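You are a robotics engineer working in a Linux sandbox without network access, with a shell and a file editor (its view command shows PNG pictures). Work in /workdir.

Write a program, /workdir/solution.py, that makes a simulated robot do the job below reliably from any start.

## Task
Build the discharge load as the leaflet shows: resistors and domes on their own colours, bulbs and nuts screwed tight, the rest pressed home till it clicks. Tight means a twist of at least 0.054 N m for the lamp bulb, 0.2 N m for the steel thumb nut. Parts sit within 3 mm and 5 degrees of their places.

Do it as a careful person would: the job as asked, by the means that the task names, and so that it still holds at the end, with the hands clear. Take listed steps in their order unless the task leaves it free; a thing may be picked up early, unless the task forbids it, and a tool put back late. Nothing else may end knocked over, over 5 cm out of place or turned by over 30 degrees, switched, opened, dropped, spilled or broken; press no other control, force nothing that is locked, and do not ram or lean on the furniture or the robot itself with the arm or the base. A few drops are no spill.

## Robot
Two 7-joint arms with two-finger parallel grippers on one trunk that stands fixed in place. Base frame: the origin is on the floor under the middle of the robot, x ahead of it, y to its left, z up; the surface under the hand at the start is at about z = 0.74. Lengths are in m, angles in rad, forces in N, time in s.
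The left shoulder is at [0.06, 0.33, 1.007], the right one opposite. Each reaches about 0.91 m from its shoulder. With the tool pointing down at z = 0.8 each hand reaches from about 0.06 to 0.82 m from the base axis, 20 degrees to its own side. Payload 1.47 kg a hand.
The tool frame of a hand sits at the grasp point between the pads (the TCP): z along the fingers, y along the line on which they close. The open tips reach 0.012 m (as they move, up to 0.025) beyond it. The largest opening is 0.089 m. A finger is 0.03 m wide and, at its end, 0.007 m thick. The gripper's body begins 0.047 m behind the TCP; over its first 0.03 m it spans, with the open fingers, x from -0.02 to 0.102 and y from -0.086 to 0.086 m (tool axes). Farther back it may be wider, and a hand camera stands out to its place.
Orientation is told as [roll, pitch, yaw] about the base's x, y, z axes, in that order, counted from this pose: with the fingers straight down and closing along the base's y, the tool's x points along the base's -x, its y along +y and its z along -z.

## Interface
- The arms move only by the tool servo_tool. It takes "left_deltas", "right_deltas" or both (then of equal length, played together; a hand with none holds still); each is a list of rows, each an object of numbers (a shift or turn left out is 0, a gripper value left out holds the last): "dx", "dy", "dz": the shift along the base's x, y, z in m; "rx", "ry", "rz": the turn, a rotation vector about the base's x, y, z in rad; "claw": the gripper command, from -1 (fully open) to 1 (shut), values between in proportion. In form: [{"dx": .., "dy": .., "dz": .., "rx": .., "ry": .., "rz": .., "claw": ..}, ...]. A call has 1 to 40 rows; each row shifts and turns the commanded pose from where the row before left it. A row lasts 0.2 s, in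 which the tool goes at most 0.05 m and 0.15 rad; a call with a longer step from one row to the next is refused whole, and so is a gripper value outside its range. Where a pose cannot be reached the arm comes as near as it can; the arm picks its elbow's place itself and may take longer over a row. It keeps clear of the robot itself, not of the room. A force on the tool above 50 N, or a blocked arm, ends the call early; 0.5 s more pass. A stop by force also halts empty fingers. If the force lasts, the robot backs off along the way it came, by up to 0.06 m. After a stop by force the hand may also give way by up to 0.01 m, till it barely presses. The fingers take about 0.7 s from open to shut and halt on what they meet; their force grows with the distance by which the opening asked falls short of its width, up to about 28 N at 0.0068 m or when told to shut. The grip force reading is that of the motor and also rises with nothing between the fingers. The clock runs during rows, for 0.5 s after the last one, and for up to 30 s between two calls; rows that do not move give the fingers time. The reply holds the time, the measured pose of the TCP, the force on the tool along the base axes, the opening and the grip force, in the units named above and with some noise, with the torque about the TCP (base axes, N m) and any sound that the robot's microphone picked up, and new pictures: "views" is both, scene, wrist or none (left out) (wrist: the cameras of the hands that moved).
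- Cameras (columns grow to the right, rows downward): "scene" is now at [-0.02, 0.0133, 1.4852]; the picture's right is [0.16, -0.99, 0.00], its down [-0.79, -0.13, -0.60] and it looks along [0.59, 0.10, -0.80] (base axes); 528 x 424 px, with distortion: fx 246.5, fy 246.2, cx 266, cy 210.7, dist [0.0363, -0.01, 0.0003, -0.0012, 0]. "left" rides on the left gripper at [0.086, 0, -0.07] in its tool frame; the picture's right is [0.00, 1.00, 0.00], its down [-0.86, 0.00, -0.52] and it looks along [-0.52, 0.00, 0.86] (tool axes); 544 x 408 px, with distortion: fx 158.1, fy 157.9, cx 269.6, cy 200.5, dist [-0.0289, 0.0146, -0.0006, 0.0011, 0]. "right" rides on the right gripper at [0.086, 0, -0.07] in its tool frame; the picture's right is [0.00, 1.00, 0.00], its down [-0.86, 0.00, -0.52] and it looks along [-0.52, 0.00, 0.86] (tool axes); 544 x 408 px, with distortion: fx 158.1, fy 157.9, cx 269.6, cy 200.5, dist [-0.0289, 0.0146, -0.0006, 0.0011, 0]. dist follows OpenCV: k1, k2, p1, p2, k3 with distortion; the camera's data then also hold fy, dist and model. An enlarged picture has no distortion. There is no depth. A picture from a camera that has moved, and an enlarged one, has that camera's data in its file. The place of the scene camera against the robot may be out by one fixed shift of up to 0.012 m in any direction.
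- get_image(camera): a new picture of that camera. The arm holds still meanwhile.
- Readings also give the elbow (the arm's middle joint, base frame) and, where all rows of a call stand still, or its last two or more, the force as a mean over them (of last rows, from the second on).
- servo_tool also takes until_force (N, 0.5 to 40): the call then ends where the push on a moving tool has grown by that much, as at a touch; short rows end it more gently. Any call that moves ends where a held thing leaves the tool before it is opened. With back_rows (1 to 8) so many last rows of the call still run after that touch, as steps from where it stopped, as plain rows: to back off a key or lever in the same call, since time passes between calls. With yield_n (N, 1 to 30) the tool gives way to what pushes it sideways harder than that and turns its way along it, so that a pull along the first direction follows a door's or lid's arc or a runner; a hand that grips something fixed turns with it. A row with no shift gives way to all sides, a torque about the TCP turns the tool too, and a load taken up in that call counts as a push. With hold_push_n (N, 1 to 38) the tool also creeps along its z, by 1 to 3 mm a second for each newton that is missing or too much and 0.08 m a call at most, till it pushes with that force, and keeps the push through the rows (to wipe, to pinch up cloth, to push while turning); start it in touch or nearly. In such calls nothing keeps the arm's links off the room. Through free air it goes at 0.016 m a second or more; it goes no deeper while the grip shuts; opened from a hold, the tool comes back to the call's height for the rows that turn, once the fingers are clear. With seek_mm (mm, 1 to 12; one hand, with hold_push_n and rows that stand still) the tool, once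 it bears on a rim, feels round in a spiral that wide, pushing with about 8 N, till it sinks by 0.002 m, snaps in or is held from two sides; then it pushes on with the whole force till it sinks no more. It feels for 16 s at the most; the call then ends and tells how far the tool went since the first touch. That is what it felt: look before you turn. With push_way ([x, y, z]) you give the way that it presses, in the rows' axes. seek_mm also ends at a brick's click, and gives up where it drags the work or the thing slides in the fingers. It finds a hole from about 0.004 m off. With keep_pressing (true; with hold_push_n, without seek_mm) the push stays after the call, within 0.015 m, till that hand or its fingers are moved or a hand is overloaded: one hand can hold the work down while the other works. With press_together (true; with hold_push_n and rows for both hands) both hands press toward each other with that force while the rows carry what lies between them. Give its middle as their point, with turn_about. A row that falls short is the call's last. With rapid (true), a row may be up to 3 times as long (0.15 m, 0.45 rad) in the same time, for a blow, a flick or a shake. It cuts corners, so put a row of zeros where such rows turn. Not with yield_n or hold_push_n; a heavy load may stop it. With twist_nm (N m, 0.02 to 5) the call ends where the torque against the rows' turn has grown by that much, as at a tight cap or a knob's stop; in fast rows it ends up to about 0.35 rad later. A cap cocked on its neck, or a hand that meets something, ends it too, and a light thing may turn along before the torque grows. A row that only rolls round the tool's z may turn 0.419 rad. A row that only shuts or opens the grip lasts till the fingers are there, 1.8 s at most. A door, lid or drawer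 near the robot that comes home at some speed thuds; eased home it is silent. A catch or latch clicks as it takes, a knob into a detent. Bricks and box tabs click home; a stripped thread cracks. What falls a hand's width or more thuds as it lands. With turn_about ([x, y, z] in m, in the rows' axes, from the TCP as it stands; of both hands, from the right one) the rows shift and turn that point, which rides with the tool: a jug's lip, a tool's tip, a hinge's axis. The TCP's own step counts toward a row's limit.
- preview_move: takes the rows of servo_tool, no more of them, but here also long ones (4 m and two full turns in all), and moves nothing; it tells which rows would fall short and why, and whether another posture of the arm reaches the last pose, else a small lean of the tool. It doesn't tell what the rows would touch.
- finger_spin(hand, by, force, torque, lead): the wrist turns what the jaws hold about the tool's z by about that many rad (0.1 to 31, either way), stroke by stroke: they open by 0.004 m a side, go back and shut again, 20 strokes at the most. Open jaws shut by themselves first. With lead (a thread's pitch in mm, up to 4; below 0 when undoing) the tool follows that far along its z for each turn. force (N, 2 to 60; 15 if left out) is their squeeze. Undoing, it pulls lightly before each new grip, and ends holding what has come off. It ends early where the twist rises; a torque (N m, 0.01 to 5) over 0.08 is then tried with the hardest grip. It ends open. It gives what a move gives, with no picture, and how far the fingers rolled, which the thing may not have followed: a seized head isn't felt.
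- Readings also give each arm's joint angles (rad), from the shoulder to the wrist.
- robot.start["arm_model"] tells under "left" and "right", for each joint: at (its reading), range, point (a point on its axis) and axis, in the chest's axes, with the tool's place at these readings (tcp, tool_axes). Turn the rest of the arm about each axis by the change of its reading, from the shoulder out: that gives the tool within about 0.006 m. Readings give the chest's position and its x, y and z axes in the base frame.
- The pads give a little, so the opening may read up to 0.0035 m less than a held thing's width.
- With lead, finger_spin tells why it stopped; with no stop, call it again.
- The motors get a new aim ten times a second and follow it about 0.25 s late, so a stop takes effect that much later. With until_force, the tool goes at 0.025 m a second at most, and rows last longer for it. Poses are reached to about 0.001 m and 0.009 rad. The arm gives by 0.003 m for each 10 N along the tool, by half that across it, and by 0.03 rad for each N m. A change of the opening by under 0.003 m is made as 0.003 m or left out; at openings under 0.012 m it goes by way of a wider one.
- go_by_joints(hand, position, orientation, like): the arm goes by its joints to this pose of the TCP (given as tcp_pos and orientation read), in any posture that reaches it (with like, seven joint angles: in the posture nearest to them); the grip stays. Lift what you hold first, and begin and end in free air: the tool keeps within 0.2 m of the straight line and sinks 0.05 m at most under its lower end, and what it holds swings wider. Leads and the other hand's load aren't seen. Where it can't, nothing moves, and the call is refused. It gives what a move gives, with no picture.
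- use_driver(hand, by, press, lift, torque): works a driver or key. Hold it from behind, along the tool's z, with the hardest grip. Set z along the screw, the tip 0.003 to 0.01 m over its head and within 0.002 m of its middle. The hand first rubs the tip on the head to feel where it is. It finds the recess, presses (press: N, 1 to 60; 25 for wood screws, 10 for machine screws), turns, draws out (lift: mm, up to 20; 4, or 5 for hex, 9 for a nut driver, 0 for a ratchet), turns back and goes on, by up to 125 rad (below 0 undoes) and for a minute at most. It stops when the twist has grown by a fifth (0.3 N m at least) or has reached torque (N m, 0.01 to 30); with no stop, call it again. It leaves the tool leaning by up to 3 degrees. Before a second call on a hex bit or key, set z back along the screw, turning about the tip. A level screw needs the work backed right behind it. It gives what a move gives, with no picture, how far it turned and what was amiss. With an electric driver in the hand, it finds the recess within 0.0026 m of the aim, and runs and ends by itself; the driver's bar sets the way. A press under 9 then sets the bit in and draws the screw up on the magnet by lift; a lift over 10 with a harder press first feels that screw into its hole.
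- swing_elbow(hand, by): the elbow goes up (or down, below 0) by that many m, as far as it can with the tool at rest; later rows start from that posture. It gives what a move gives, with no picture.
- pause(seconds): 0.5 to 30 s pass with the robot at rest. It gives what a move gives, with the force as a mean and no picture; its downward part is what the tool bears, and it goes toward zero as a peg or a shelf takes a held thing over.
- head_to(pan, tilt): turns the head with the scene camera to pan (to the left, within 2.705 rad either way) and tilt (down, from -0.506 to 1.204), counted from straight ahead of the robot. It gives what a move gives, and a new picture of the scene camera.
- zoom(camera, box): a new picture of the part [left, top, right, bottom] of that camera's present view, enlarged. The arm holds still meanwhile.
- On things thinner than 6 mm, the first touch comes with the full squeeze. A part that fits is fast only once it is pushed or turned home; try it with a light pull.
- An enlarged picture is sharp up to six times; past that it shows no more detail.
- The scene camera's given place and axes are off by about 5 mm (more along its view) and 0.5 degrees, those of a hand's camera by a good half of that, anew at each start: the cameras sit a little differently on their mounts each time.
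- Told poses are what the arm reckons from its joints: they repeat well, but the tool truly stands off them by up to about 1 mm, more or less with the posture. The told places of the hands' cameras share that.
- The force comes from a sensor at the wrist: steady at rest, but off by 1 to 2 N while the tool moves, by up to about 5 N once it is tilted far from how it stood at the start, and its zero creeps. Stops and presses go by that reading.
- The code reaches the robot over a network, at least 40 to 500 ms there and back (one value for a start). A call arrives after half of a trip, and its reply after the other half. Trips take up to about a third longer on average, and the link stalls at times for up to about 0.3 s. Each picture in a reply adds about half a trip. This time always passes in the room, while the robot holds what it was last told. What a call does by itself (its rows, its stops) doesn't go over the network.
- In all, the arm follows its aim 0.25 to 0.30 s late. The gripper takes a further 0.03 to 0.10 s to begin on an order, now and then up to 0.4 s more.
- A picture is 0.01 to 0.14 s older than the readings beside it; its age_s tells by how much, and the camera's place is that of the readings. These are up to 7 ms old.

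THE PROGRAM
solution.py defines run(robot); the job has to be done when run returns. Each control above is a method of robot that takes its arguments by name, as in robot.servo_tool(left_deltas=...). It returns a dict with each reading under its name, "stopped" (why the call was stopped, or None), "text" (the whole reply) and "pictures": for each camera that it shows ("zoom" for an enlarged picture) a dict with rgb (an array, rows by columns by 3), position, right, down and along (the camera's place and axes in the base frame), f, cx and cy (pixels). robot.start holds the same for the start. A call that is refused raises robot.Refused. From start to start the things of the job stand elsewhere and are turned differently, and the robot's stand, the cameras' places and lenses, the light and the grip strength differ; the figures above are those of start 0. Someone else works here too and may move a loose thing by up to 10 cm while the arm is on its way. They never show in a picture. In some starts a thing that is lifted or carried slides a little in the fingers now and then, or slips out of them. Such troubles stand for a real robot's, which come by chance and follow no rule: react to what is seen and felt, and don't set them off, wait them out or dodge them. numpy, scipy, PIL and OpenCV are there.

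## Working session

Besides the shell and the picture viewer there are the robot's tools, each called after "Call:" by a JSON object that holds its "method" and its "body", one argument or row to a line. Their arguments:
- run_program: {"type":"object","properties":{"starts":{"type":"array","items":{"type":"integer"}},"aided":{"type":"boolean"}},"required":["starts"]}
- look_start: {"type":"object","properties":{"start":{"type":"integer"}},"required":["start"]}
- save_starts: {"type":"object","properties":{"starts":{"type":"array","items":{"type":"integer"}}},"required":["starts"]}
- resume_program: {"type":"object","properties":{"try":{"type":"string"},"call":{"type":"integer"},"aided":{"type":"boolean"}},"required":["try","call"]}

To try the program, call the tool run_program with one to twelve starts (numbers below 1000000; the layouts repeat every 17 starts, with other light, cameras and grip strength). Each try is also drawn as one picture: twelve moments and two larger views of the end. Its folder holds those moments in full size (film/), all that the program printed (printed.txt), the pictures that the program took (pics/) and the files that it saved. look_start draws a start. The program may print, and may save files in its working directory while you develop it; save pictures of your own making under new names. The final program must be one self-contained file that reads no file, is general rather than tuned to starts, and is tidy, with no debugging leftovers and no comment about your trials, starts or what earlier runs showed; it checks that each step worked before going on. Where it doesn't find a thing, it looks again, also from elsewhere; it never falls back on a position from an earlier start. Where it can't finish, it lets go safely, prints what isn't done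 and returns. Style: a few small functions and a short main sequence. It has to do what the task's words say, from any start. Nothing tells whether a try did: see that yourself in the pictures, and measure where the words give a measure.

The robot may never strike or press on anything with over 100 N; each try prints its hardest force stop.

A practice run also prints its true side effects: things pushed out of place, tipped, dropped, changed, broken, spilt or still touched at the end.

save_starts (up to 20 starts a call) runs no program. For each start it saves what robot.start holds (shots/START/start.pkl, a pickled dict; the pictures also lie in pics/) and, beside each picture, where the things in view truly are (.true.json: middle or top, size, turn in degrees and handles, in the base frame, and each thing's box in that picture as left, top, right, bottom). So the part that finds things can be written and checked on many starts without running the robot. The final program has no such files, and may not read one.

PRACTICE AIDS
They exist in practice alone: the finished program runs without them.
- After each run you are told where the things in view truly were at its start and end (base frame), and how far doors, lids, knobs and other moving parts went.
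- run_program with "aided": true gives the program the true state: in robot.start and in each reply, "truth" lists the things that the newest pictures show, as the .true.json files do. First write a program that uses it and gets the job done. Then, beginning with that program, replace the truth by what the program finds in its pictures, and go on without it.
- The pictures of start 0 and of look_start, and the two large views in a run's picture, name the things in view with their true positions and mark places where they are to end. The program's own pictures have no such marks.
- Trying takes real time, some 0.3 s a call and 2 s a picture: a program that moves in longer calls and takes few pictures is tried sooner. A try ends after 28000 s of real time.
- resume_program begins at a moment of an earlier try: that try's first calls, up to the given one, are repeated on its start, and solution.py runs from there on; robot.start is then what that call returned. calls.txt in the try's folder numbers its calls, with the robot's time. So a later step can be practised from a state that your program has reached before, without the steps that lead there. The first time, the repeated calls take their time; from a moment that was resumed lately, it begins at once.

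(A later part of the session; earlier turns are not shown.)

```bash
cd /workdir && wc -l src/*.py && cat tools/mk.sh && cat exp/dev.py exp/full.py && cat src/a_geometry.py src/b_arm.py src/c_shapes.py
```

```text
   67 src/a_geometry.py
   59 src/b_arm.py
  123 src/c_shapes.py
   38 src/d_hand.py
   90 src/d_kit.py
  103 src/d_things.py
  164 src/e_view.py
  114 src/f_find.py
   35 src/g_terrain.py
   96 src/h_hand.py
  226 src/i_bench.py
  142 src/j_grasp.py
  112 src/k_pick.py
  223 src/l_fit.py
   50 src/m_job.py
 1642 total
#!/bin/bash
# tools/mk.sh exp/file.py [state.pkl]
cd /workdir; cat src/*.py exp/dev.py $1 > solution.py
if [ -n "$2" ]; then python -c "
import base64,zlib,sys
print('STATE =',base64.b64encode(zlib.compress(open('$2','rb').read())))" >> solution.py; else echo "STATE = None" >> solution.py; fi
python -c "import ast;ast.parse(open('solution.py').read())"


import pickle, time, traceback, base64, zlib, os
LOG = []
def p6(T): return np.r_[T[:3,3]*1000,Rotation.from_matrix(T[:3,:3]).as_rotvec()/DEG].round(1)
def note(*a):
    with open('notes.txt', 'a') as f: print(f'[{len(LOG)}]', *[round(float(x),4) if isinstance(x,float) else x for x in a], file=f)
def show(views, items, k=1):
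    ims=[]
    for view in views:
        im=np.ascontiguousarray(np.clip(view.rgb*(0.6+0.4*view.open[...,None]),0,255).astype(np.uint8)[...,::-1])
        for shape,pose in items:
            p,n=view.outline(shape,pose)
            for a in view.project(apply(pose,p)): cv2.circle(im,(int(a[0]*16),int(a[1]*16)),8,(255,0,255),-1,cv2.LINE_AA,4)
        ims.append(im)
    cv2.imwrite(f'v{len(LOG):04d}.jpg',np.hstack(ims),[1,92])
def desc(p):
    if p.hand is None: return 'NONE'
    f=lambda T:f'{angle(T[:3,2],-Z)/DEG*np.sign(T[2,0]+1e-6):.0f}'
    return f'{p.kind} {p.cost:.1f} {p.hand.name[0]} w{p.pinch.width*1000:.0f}+{p.pinch.gap*1000} tilt {f(p.start.tool)}/{f(p.end.tool)} skew {p.start.tool[2,1]:.2f} hold {p6(inverse(p.start.tool)@p.start.part)[:3].round()}'+(f' stroke {p6(p.end.tool)[:3]-p6(p.start.tool)[:3]}' if p.kind=='push' else '')
def where(tag, hand, target, r):
    note(tag, p6(shift(*-target[:3,3]) @ hand.pose @ hand.hold @ inverse(target) @ shift(*target[:3,3])), hand.force, hand.torque, hand.width, '|', *[f'{k[-12:]}={v}' for k,v in r.items() if k not in hand.robot.start and k!='pictures' and 'allow' not in k and 'mean' not in k and 'so far' not in k and 'stopped' not in k])
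def save(b):
    st=dict(mat=b.mat,sc=b.scene_correction,things=[{k:v for k,v in t.__dict__.items() if k in ('pose','fixed','found','placed','clicked')} for t in b.things],hands=[(h.mount,h.correction,h.lens,h.load and b.things.index(h.load),h.hold,h.lift[2]) for h in b.hands])
    pickle.dump(st,open(f'state{len(LOG):04d}.pkl','wb'))
def restore(b,st):
    b.mat=st['mat']; b.scene_correction=st['sc']
    for t,d in zip(b.things,st['things']): t.__dict__.update(d)
    for h,(h.mount,h.correction,h.lens,l,h.hold,lift) in zip(b.hands,st['hands']): h.load=l and b.things[l]; h.set_lift(lift)
_ready=Bench.get_ready
def _get_ready(b):
    if STATE:
        restore(b,pickle.loads(zlib.decompress(base64.b64decode(STATE))))
        for h in b.hands: h.note(b.robot.start)
    else: _ready(b)
    note('lost', [t.name for t in b.things if t.pose is None]); hook(b)
Bench.get_ready=_get_ready
def hook(b): pass
main=run
np.set_printoptions(precision=4, suppress=True, linewidth=200)
class Logged:
    def __init__(self, robot):
        self.r = robot; self.start = robot.start; self.Refused = robot.Refused
    def __getattr__(self, name):
        def call(**kw):
            t = time.time()
            try: r = getattr(self.r, name)(**kw)
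            except self.Refused as e:
                LOG.append((name, kw, {}, time.time() - t)); note('REFUSED', name, str(e)[:300]); raise
            s = {k: v for k, v in r.items() if k != 'pictures'}
            s['pictures'] = {c: {k: v for k, v in p.items() if k != 'rgb'} for c, p in r.get('pictures', {}).items()}
            LOG.append((name, kw, s, time.time() - t))
            if r.get('stopped') and 'as much as was asked' not in r['stopped']: note('stopped:', name, r['stopped'][:200])
            if r.get('heard'): note('heard:', name, r['heard'])
            for k in r:
                if 'out of reach' in k: note('SHORT', k, str(r[k])[:100])
            return r
        return call
def run(robot):
    t = time.time()
    try: main(Logged(robot))
    except Exception: note(traceback.format_exc()); print(traceback.format_exc()[-600:])
    finally:
        note('real time', time.time() - t, 'in calls', sum(l[3] for l in LOG))
        pickle.dump((robot.start, LOG), open('log.pkl', 'wb'))
def tr(pose):
    for l in LOG[::-1]:
        t=l[2].get('truth')
        if t:
            t=t['things'] if isinstance(t,dict) else t
            t=[x for x in t if 'centre' in x]
            x=min(t,key=lambda x:np.linalg.norm(x['centre']-pose[:3,3]))
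            return f"TRUE {x['name'][-6:]} d={((x['centre']-pose[:3,3])*1000).round(1)} tilt {x.get('tilt')} yaw {x.get('yaw')} own {angle(pose[:3,2],Z)/DEG:.0f}"
        if l[0]=='zoom': return ''
import collections
import functools
import itertools

import cv2
import numpy as np
from scipy.optimize import least_squares
from scipy.spatial import ConvexHull
from scipy.spatial.transform import Rotation

MM = 0.001
DEG = np.pi / 180
TABLE = 0.74
X, Y, Z = np.eye(3)
DOWN = np.diag([-1.0, 1.0, -1.0, 1.0])


# ---------------------------------------------------------------- poses (4 x 4 matrices)

def shift(x=0.0, y=0.0, z=0.0):
    pose = np.eye(4)
    pose[:3, 3] = x, y, z
    return pose


def turn(vector):
    pose = np.eye(4)
    pose[:3, :3] = cv2.Rodrigues(np.asarray(vector, float))[0]
    return pose


def inverse(pose):
    return np.linalg.inv(pose)


def apply(pose, points):
    return np.asarray(points) @ pose[:3, :3].T + pose[:3, 3]


def unit(vectors):
    return vectors / (np.linalg.norm(vectors, axis=-1, keepdims=True) + 1e-12)


def turn_between(first, second):
    return Rotation.from_matrix(second[:3, :3] @ first[:3, :3].T).as_rotvec()


def angle(first, second):
    return np.arccos(np.clip(unit(first) @ unit(second), -1, 1))


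def wrap(radians):
    return (radians + np.pi) % (2 * np.pi) - np.pi


def swung(pose, yaw):
    """The pose turned about the upright through its own place."""
    return nudged(pose, (0, 0, 0, 0, 0, yaw))


def nudged(pose, values):
    """The pose shifted by the first three values and turned in its place by the next three."""
    return shift(*(pose[:3, 3] + values[:3])) @ turn(values[3:6]) @ shift(*-pose[:3, 3]) @ pose


def first(pair):
    return pair[0]


# ---------------------------------------------------------------- arm kinematics

class Arm:
    """Joint angles for poses, and where the links are. The link sizes come from the robot's own arm model."""

    def __init__(self, model, chest):
        self.axes, self.points = unit(np.array(model["axis"])), np.array(model["point"]) + chest
        self.tool = shift(*(model["tcp"] + chest))
        self.tool[:3, :3] = Rotation.from_matrix(np.transpose(model["tool_axes"])).as_matrix()
        self.limits = np.array(model["range"])
        upright = self.frames(-np.array([model["at"]]))[0]
        self.axes = np.round([frame[:3, :3] @ axis for frame, axis in zip(upright, self.axes)])
        self.points = np.array([apply(frame, point) for frame, point in zip(upright, self.points)])
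        self.tool = upright[6] @ self.tool
        self.shoulder = self.points[1]

    def frames(self, postures):
        """How each link has moved from the posture with all joints at zero."""
        moved, frames = np.eye(4), []
        for axis, point, angles in zip(self.axes, self.points, np.transpose(postures)):
            joint = np.tile(np.eye(4), (len(angles), 1, 1))
            joint[:, :3, :3] = Rotation.from_rotvec(np.outer(angles, axis)).as_matrix()
            joint[:, :3, 3] = point - joint[:, :3, :3] @ point
            moved = moved @ joint
            frames.append(moved)
        return np.stack(frames, 1)

    def postures(self, pose, margin=0.06):
        """The postures that reach a pose, found in closed form for a sweep of the last joint."""
        last = np.arange(self.limits[6, 0] + margin, self.limits[6, 1] - margin, 0.03)
        hand = pose @ inverse(self.tool) @ self.frames(np.outer(-last, np.eye(7)[6]))[:, 6]
        reach = hand[:, :3, :3] @ self.points[5] + hand[:, :3, 3] - self.shoulder
        upper, lower = self.points[3] - self.shoulder, self.points[5] - self.points[3]
        with np.errstate(invalid="ignore"):
            bend = np.arccos((np.sum(reach ** 2, 1) - upper @ upper - lower @ lower)
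                             / (2 * np.linalg.norm(upper) * np.linalg.norm(lower)))
            elbow = bend + np.arctan2(upper[0], upper[2]) - np.arctan2(lower[0], lower[2])
            slope = np.arctan2(upper[0] + lower[0] * np.cos(elbow) + lower[2] * np.sin(elbow),
                               upper[2] - lower[0] * np.sin(elbow) + lower[2] * np.cos(elbow))
            line, pitch_axis, lean = unit(reach), hand[:, :3, 1], (elbow - slope)[:, None]
            along = np.sum(line * pitch_axis, 1, keepdims=True)
            across = unit(pitch_axis - along * line)
            share = -along / np.sqrt(1 - along ** 2) / np.tan(lean)
            rest = np.sqrt(1 - share ** 2) * np.cross(across, line)
        found = []
        for inward in (share * across + rest, share * across - rest):
            hinge = np.cross(line, inward)
            forearm = line * np.cos(lean) + inward * np.sin(lean)
            upper_arm = line * np.cos(slope)[:, None] - inward * np.sin(slope)[:, None]
            for side in (1, -1):
                swivel = side * unit(np.cross(Z, upper_arm))
                chain = [Y, Z, swivel, upper_arm, hinge, forearm, pitch_axis, hand[:, :3, 2]]
                angles = [np.arctan2(np.sum(np.cross(a, b) * axis, 1), np.sum(a * b, 1))
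                          for a, axis, b in zip(chain, chain[1:], chain[2:])]
                found.append(np.column_stack([np.transpose(angles) * self.axes[:6].sum(1), last]))
        found = np.concatenate(found)
        return found[np.all((found >= self.limits[:, 0] + margin) & (found <= self.limits[:, 1] - margin), 1)]


# ---------------------------------------------------------------- shapes made of convex solids

def box(colour, size, heights, at=(0, 0), corner=0.0):
    """An upright box; sizes in mm."""
    sweep = np.linspace(0, np.pi / 2, 5 if corner else 1)
    arc = np.array(size) / 2 - corner + corner * np.column_stack([np.cos(sweep), np.sin(sweep)])
    return colour, np.array([(at[0] + sx * x, at[1] + sy * y, z)
                             for x, y in arc for sx in (-1, 1) for sy in (-1, 1) for z in heights])


def bevelled(colour, size, heights, bevel):
    """An upright box with all its edges taken off."""
    (length, width), (low, high) = size, heights
    return colour, np.vstack([box(colour, (length - 2 * x, width - 2 * y), (low + z, high - z))[1]
                              for x, y, z in bevel * (1 - np.eye(3))])


def lathe(colour, profile, at=(0, 0), sides=28):
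    """An upright round solid from (radius, height) pairs in mm."""
    sweep = np.arange(sides) * 2 * np.pi / sides
    return colour, np.array([(at[0] + r * np.cos(a), at[1] + r * np.sin(a), z) for r, z in profile for a in sweep])


def rod(colour, radius, heights, at=(0, 0), sides=28):
    return lathe(colour, [(radius, z) for z in heights], at, sides)


def along_y(solid):
    return solid[0], solid[1][:, [0, 2, 1]]


def flat(height):
    """The heights of a mark or a hole drawn on a face."""
    return height - 0.02, height + 0.02


def thinned(rows, most):
    return rows[np.linspace(0, len(rows) - 1, most).astype(int)] if len(rows) > most else rows


class Shape:
    """Coloured convex solids, with points sampled on their faces and edges. A later solid covers an earlier one.

    What lies less than `relief` mm under a face still shows.
    """

    def __init__(self, solids, step=1.5, relief=0.1):
        self.relief = np.float32(relief * MM)
        self.colours = [colour for colour, _ in solids]
        self.hulls = [ConvexHull(points * MM) for _, points in solids]
        planes = [np.unique(hull.equations.round(7), axis=0) for hull in self.hulls]
        self.planes = np.concatenate(planes).astype(np.float32)
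        self.firsts = np.cumsum([0] + [len(p) for p in planes[:-1]])
        self.corners = np.concatenate([hull.points for hull in self.hulls])
        self.radius = np.linalg.norm(self.corners, axis=1).max()
        self.edges = self.exposed([self.edge_samples(hull, step * MM) for hull in self.hulls])
        self.faces = self.exposed([self.face_samples(hull, 1.5 * step * MM) for hull in self.hulls], covered=True)
        self.colour = self.colours[0]
        self.girth = np.median(np.ptp(self.corners, axis=0))

    @staticmethod
    def edge_samples(hull, step):
        """Rows of point, direction and the normals of the two faces that meet there."""
        rows = []
        for face, (corners, others) in enumerate(zip(hull.simplices, hull.neighbors)):
            for k, other in enumerate(others):
                first, second = hull.equations[[face, other], :3]
                a, b = hull.points[np.delete(corners, k)]
                length = np.linalg.norm(b - a)
                if other > face and first @ second < 0.9999 and length > 0.3 * MM:
                    count = int(np.ceil(length / step))
                    rows += [[*(a + (b - a) * (i + 0.5) / count), *(b - a) / length, *first, *second]
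                             for i in range(count)]
        return np.array(rows)

    @staticmethod
    def face_samples(hull, step):
        """Rows of point and normal, evenly spread."""
        a, b, c = hull.points[hull.simplices].transpose(1, 0, 2)
        areas = np.cumsum(np.linalg.norm(np.cross(b - a, c - a), axis=1)) / 2
        face = np.searchsorted(areas, np.arange(0, areas[-1], step ** 2))
        u, v = np.sort(np.outer(np.arange(len(face)) + 1, [0.75488, 0.56984]) % 1).T[..., None]
        return np.hstack([a[face] * u + b[face] * (v - u) + c[face] * (1 - v), hull.equations[face, :3]])

    def exposed(self, samples, covered=False):
        """The samples that lie inside no other solid, each with the number of its solid in the last column."""
        kept = []
        for number, rows in enumerate(samples):
            depth = self.distances(rows[:, :3])
            hidden = (depth < -self.relief).any(1) | (covered & (depth[:, number + 1:] < 0.05 * MM).any(1))
            kept.append(np.column_stack([rows, np.full(len(rows), number)])[~hidden])
        return np.concatenate(kept)

    def distances(self, points):
        """How far each point is outside each solid, at least; below zero inside."""
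        beyond = np.float32(points) @ self.planes[:, :3].T + self.planes[:, 3]
        return np.maximum.reduceat(beyond, self.firsts, axis=1)

    def hides(self, points, eye):
        """Which points the shape hides from the eye."""
        beyond = np.float32(points) @ self.planes[:, :3].T + (self.planes[:, 3] + self.relief)
        rate = np.float32(eye - points) @ self.planes[:, :3].T
        with np.errstate(divide="ignore", invalid="ignore"):
            crossing = -beyond / rate
        enters = np.maximum.reduceat(np.where(rate < 0, crossing, 0), self.firsts, axis=1)
        leaves = np.minimum.reduceat(np.where(rate >= 0, crossing, 1), self.firsts, axis=1)
        return (enters < leaves).any(1)

    def outline(self, eye, most=3000):
        """The samples of the edges that show from the eye: silhouettes and sharp creases."""
        sight = eye - self.edges[:, :3]
        first, second = (np.sum(self.edges[:, k:k + 3] * sight, 1) > 0 for k in (6, 9))
        sharp = np.sum(self.edges[:, 6:9] * self.edges[:, 9:12], 1) < 0.3
        edges = thinned(self.edges[(first != second) | (first & sharp)], most)
        return edges[~self.hides(edges[:, :3], eye)]

    def surface(self, eye, most):
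        """The samples of the faces that show from the eye, thinned out where they are seen at a slant."""
        facing = np.sum(self.faces[:, 3:6] * unit(eye - self.faces[:, :3]), 1)
        faces = thinned(self.faces[facing > 0.1 + 0.9 * (np.arange(len(facing)) * 0.618 % 1)], most)
        return faces[~self.hides(faces[:, :3], eye)]
```

```bash
cd /workdir && cat src/d_hand.py src/d_kit.py src/d_things.py
```

```text
# ---------------------------------------------------------------- the hand's shape, in mm along the tool's axes

WIDEST = 0.089


def tip_reach(width):
    """How far the finger tips are beyond the TCP; the fingers swing on links 55 mm long."""
    return np.sqrt(0.055 ** 2 - (width / 2 - 0.009) ** 2) - 0.030


def slab(*sections):
    """A solid through rectangles, each given as (x from, x to, y from, y to, z)."""
    return "black", np.array([(x, y, z) for *xs, y0, y1, z in sections for x in xs for y in (y0, y1)], float)


def finger_solids(width, side):
    y, z = side * width / MM / 2, tip_reach(width) / MM
    return [slab((-15, 15, y, y + side * 7, z), (-15, 15, y, y + side * 7, z - 40)),
            slab((-15, 15, y + side * 5, y + side * 12, z - 12), (-15, 15, y + side * 5, y + side * 12, z - 40)),
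            slab((-15, 15, y + side * 5, y + side * 17, z - 41), (-15, 15, side * 13, side * 27, -72)),
            slab((-8, 8, y + side * 8, y + side * 14, z - 38), (-8, 8, y + side * 14, y + side * 33, z - 57),
                 (-8, 8, side * 30, y + side * 44, z - 73), (-8, 8, side * 30, side * 50, -95))]


def hand_solids(width):
    return [*finger_solids(width, -1), *finger_solids(width, 1),
            slab((-20, 20, -46, 46, -47), (-32, 32, -52, 52, -95), (-38, 38, -44, 44, -150)),
            slab((-60, -30, -17, 17, -88), (-60, -30, -17, 17, -126)),
            slab((30, 42, -6, 6, -130), (84, 96, -6, 6, -86)),
            slab((95, 99, -14, 14, -63), (74, 112, -14, 14, -77), (74, 112, -14, 14, -88), (86, 90, -14, 14, -102)),
            rod("white", 40, (-185, -150), sides=12)]


@functools.cache
def hand_shape(millimetres):
    return Shape(hand_solids(millimetres * MM), step=4)


# ---------------------------------------------------------------- the kit, in mm; each part stands as it is fitted

PAIR = (-1, 1)
CORNERS = list(itertools.product(PAIR, PAIR))


def cartridge(colour, radius, length, cap):
    body = rod(colour, radius - 0.3, (1 - length / 2, length / 2 - 1))
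    caps = [rod("steel", radius, (s * (length / 2 - cap), s * length / 2)) for s in PAIR]
    return Shape([along_y(solid) for solid in (body, *caps)])


def dome(colour):
    return Shape([lathe(colour, [(18.4, -29), (17.9, 26.6), (14.5, 29)]), rod("shade", 16.2, flat(-29))])


def clips(colour, at, span, gap, stop, heights):
    """The two clips and end stops that hold a cartridge."""
    foot, floor, top, stop_top = heights
    x, y = at
    return [*[box(colour, (1.4, 8), (foot, top), (x + s * (gap / 2 + 0.7), y + t * span / 2)) for s, t in CORNERS],
            *[box(colour, (gap, 8), (foot, floor), (x, y + s * span / 2)) for s in PAIR],
            *[box(colour, (8, 1.4), (foot, stop_top), (x, y + s * stop)) for s in PAIR]]


def relay_socket(colour, heights, x, y):
    return [box(colour, (32, 34), heights, (x, y)), *[box(None, (2, 24), flat(heights[1]), (x + s * 8, y)) for s in PAIR]]


def plug_socket(colour, heights, x, y):
    return [box(colour, (16, 38), heights, (x, y), 3),
            *[rod(None, 2.25, flat(heights[1]), (x, y + s * 9.5), 12) for s in PAIR]]


def lamp_socket(colour, at):
    return [rod(colour, 20, (22, 28), at), rod("white", 15, (28, 36.4), at), rod("white", 10.9, (36.4, 43.2), at),
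            rod(None, 7.3, flat(43.2), at)]


BOARD = Shape([
    box("grey", (149, 369), (0, 22)),
    *[box("steel", (22, 23), (0, 3), (s * 85.5, t * 150)) for s, t in CORNERS],
    *[rod("steel", 4.5, (3, 5.5), (s * 86, t * 150), 12) for s, t in CORNERS],
    *[box(colour, (19, 12), (6, 16), (84, y)) for colour, y in (("red", 40), ("black", 10))],
    *[box(colour, (22, 52), flat(22), (x, 85.1)) for colour, x in (("green", 34), ("brown", 0), ("blue", -34))],
    *[solid for x in (34, 0, -34) for solid in clips("brass", (x, 85.1), 88, 21, 52.2, (22, 29.8, 41, 38.7))],
    *[rod("steel", 7, (22, 67), (0, y), 6) for y in (13, 157.2)],
    *[rod("steel", 3, (67, 86), (0, y), 12) for y in (13, 157.2)],
    *lamp_socket("red", (44, -42)), *lamp_socket("green", (44, -98)), *relay_socket("white", (22, 35), 44, -156),
    *plug_socket("black", (22, 39.2), -12, -150), *plug_socket("black", (22, 39.2), -50, -150),
    box("black", (51, 60), (22, 29), (-34, -62)),
    *[solid for x in (-19, -49) for solid in clips("brass", (x, -62), 39, 17, 27.6, (29, 33, 42, 36.5))],
], step=2.5)
PLINTH = Shape([box("grey", (147, 367), (0, 21))], step=20)
SMALL_RACK = Shape([
    box("wood", (124, 124), (0, 7.6)),
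    *[solid for x in (-42, 0, 42) for solid in clips("wood", (x, 0), 92, 19.5, 52.2, (7.6, 12, 22, 22))],
], step=2.5)
LARGE_RACK = Shape([
    box("wood", (136, 210), (0, 7.6)),
    *[solid for x in (-25, 25) for solid in clips("wood", (x, 68.5), 42, 15.6, 28.3, (7.6, 12, 20, 19))],
    *[solid for x in (-31, 31) for solid in (rod("wood", 12, (7.6, 20.5), (x, 0)), rod(None, 7.3, flat(20.5), (x, 0)))],
    *relay_socket("wood", (7.6, 20.5), 44, -68.3),
    *plug_socket("wood", (7.6, 24.5), -6, -68.3), *plug_socket("wood", (7.6, 24.5), -48, -68.3),
], step=2.5)
STAND = Shape([box("wood", (72, 110), (0, 5)), *[box("wood", (72, 7.5), (5, 16), (0, s * 46)) for s in PAIR],
               *[box("wood", (18, 7.5), (16, 22), (s * 27, t * 46)) for s, t in CORNERS]], step=2.5)
LEAFLET = Shape([("white", np.array([(x, s * 215, z) for x, z in ((-29, -50), (123, 214), (136, -50)) for s in PAIR]))],
                step=6)
FUSE = cartridge("white", 7.05, 50.6, 9.7)
BULB = Shape([lathe("white", [(6.7, -7.5), (11, 1), (11, 17.5), (9.9, 22), (7, 25), (2.5, 26.4)]),
              lathe("steel", [(2.5, -25), (6.6, -22.3), (6.6, -7.5)])], step=1.2)
PLUG = Shape([bevelled("yellow", (13, 32), (-4, 20), 1.1),
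              *[rod("steel", 1.9, (-19.8, -4), (0, s * 9.5), 12) for s in PAIR]], step=1.2)
RELAY = Shape([bevelled("black", (28, 28), (-8.5, 20.5), 0.7), box("steel", (4, 22), flat(20.5)),
               *[box("brass", (0.8, 4.6), (-20.4, -8.5), (s * 8, t * 8)) for s, t in CORNERS]], step=1.2)
NUT = Shape([rod("steel", 12.3, (-6.5, 6.5)), rod("shade", 3.2, flat(6.5), sides=12)], step=1.2)
COVER = Shape([box("sky", (57.2, 66), (-16.2, 16.2))], step=2)
FAN = Shape([box("black", (60, 60), (-12.5, 12.5), corner=3), rod("white", 9.6, flat(5))], step=2, relief=8)
GUARD = Shape([lathe("white", [(29.5, -2), (29.5, 7), (28.5, 8)]), rod(None, 27, (-8, -2)),
               *[rod("grey", radius, flat(8)) for radius in (25, 21.1, 18.9, 16.1, 13.9, 11.1, 8.9)],
               rod("white", 6, flat(8))])
BRIDGE = Shape([
    box("orange", (68, 68), (-5.5, -1.2)), *[box("orange", (30, 50), (-5.5, -1.2), (0, s * 59)) for s in PAIR],
    rod(None, 26, flat(-1.2)), *[rod(None, 3.7, flat(-1.2), (0, s * 72), 12) for s in PAIR],
    *[box("orange", size, (-1.2, 5.3), (s * x, t * y)) for s, t in CORNERS
      for size, x, y in (((3.4, 11), 32.3, 24.6), ((11, 3.4), 24.6, 32.3))],
], step=2)


# ---------------------------------------------------------------- the things on the table

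UPRIGHT, UPSIDE_DOWN, ON_STAND = np.eye(4), turn(Y * np.pi), shift(z=0.016)
ON_FACE, ON_SIDE = turn(Y * np.pi / 2), turn(X * np.pi / 2)
ROUND = 24


class Thing:
    """A thing with its pose (None while it is lost). It looks the same `fold` times in a turn about its axis."""

    def __init__(self, name, shape, fold=1, ways=(UPRIGHT,), axis=Z):
        self.name, self.shape, self.fold, self.ways, self.axis = name, shape, fold, ways, axis
        self.pose, self.fixed = None, False

    def resting(self, way):
        return shift(z=TABLE - np.min(self.shape.corners @ way[2, :3])) @ way

    def rests(self, step=10):
        """The different poses in which it may lie on the table, over the origin."""
        for way in self.ways:
            period = 180 if self.axis is Y else 360 / self.fold if abs(way[2, 2]) > 0.9 else 360
            yield from (swung(self.resting(way), yaw * DEG) for yaw in np.arange(0, period, step))

    def levelled(self, pose):
        """The nearest pose in which it lies flat on the table."""
        up = pose[2, :3]
        if self.fold == ROUND:
            level = self.axis * np.sign(up @ self.axis) if abs(up @ self.axis) > 0.7 else up * (1 - self.axis)
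        else:
            level = up * (np.abs(up) == np.abs(up).max())
        way = shift(*-pose[:3, 3]) @ pose @ turn(unit(np.cross(level, up)) * angle(level, up))
        return shift(*pose[:2, 3]) @ self.resting(way)

    def lookalikes(self, pose):
        """The poses that only a close look tells from this one: the relay's blades or a dome's mouth turned round."""
        if self.name.endswith("dome"):
            return [pose, pose @ UPSIDE_DOWN]
        return [pose, pose @ turn(Z * np.pi / 2)] if self.shape is RELAY else [pose]

    def alike(self, pose):
        """All the poses that cannot be told from this one; a round thing on its side gets one with a level axis."""
        if self.fold == ROUND and abs(pose[2, :3] @ self.axis) < 0.8:
            up, side = pose[2, :3], np.cross(self.axis, X)
            pose = pose @ turn(self.axis * np.arctan2(up @ side, up @ X))
        poses = [pose @ turn(self.axis * 2 * np.pi * k / self.fold) for k in range(self.fold)]
        return poses + [pose @ turn(Z * np.pi) for pose in poses if self.axis is Y]


class Part(Thing):
    """A thing to be fitted: its seat on the board, how far over the seat it enters (mm), and where it can be pinched."""

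    def __init__(self, name, seat, entry, pinches, *looks, thread=None):
        super().__init__(name, *looks)
        self.seat, self.entry = shift(*np.multiply(seat, MM)), entry * MM
        self.pinches, self.thread = pinches, thread
        self.moves = self.misses = 0
        self.found, self.placed, self.clicked = None, False, False


GAP = 3 * MM
Pinch = collections.namedtuple("Pinch", "frame width patch gap")
Thread = collections.namedtuple("Thread", "pitch tight")


def pinch(axis, width, size, at=(0, 0, 0)):
    """Jaws closing along an axis of a part, on two patches of this size around this place (mm)."""
    frame = shift(*np.multiply(at, MM)) @ turn(np.cross(Y, axis) * np.pi / 2)
    patch = [(u * size[0], 0, v * size[1]) for u in np.linspace(-0.5, 0.5, 15) for v in np.linspace(-0.5, 0.5, 15)]
    return Pinch(frame, width * MM, np.unique(patch, axis=0) * MM, GAP)


def endwise(width, size):
    return [pinch(Z, width, size), pinch(-Z, width, size)]


def leaflet_steps():
    """The parts, grouped into the leaflet's steps."""
    resistors = [Part(f"{colour} resistor", (x, 85.1, 39), 11, [pinch(X, 18, (96, 0))],
                      cartridge(colour, 8.9, 100, 12.9), ROUND, [UPRIGHT], Y)
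                 for colour, x in (("green", 34), ("brown", 0), ("blue", -34))]
    bulbs = [Part("bulb", (44, y, 54), 15,
                  [pinch(Y, 22, (0, 17), 9.5 * Z), pinch(Y, 13.5, (0, 12), -16 * Z), *endwise(52, (3, 3))],
                  BULB, ROUND, [ON_FACE], thread=Thread(2.8, 0.054)) for y in (-42, -98)]
    fuses = [Part("fuse", (x, -62, 40.2), 11, [pinch(X, 14.1, (48, 0)), pinch(Y, 51, (9, 9))], FUSE, ROUND, [UPRIGHT], Y)
             for x in (-19, -49)]
    relay = Part("relay", (44, -156, 43.5), 12, [pinch(axis, 28, (26, 27), 6 * Z) for axis in (X, Y)] + endwise(41, (2, 2)),
                 RELAY, 2, [ON_FACE, ON_SIDE])
    plugs = [Part("link plug", (x, -150, 43.2), 16.5,
                  [pinch(Y, 32, (11, 22), 8 * Z), pinch(X, 12.6, (30, 22), 8 * Z), *endwise(40, (3, 3))],
                  PLUG, 2, [ON_FACE]) for x in (-12, -50)]
    domes = [Part(f"{colour} dome", (44, y, 57), 52, [pinch(Y, 36.8, (0, 50)), *endwise(58, (3, 3))],
                  dome(colour), ROUND, [UPRIGHT, ON_FACE]) for colour, y in (("red", -42), ("green", -98))]
    cover = Part("fuse cover", (-34, -62, 38.3), 26, [pinch(X, 57.5, (62, 30)), pinch(Y, 67, (54, 30))], COVER, 2)
    bridge = Part("fan bridge", (0, 85.1, 72.5), 19,
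                  [pinch(X, 68, (60, 4), -3.4 * Z), *[pinch(X, 30, (40, 4), (0, s * 59, -3.4)) for s in PAIR]],
                  BRIDGE, 2, [ON_STAND])
    nuts = [Part("thumb nut", (0, y, 77.5), 16, [pinch(Y, 24.6, (0, 12))], NUT, ROUND, thread=Thread(1.0, 0.2))
            for y in (13, 157.2)]
    fan = Part("fan", (0, 85.1, 83.5), 7, [pinch(Y, 60, (52, 24))], FAN, 4)
    guard = Part("fan guard", (0, 85.1, 98), 6, [pinch(Y, 59, (0, 9), 3 * Z)], GUARD, ROUND)
    return [resistors, bulbs + fuses, [relay, *plugs], [*domes, cover], [bridge], nuts, [fan], [guard]]
```

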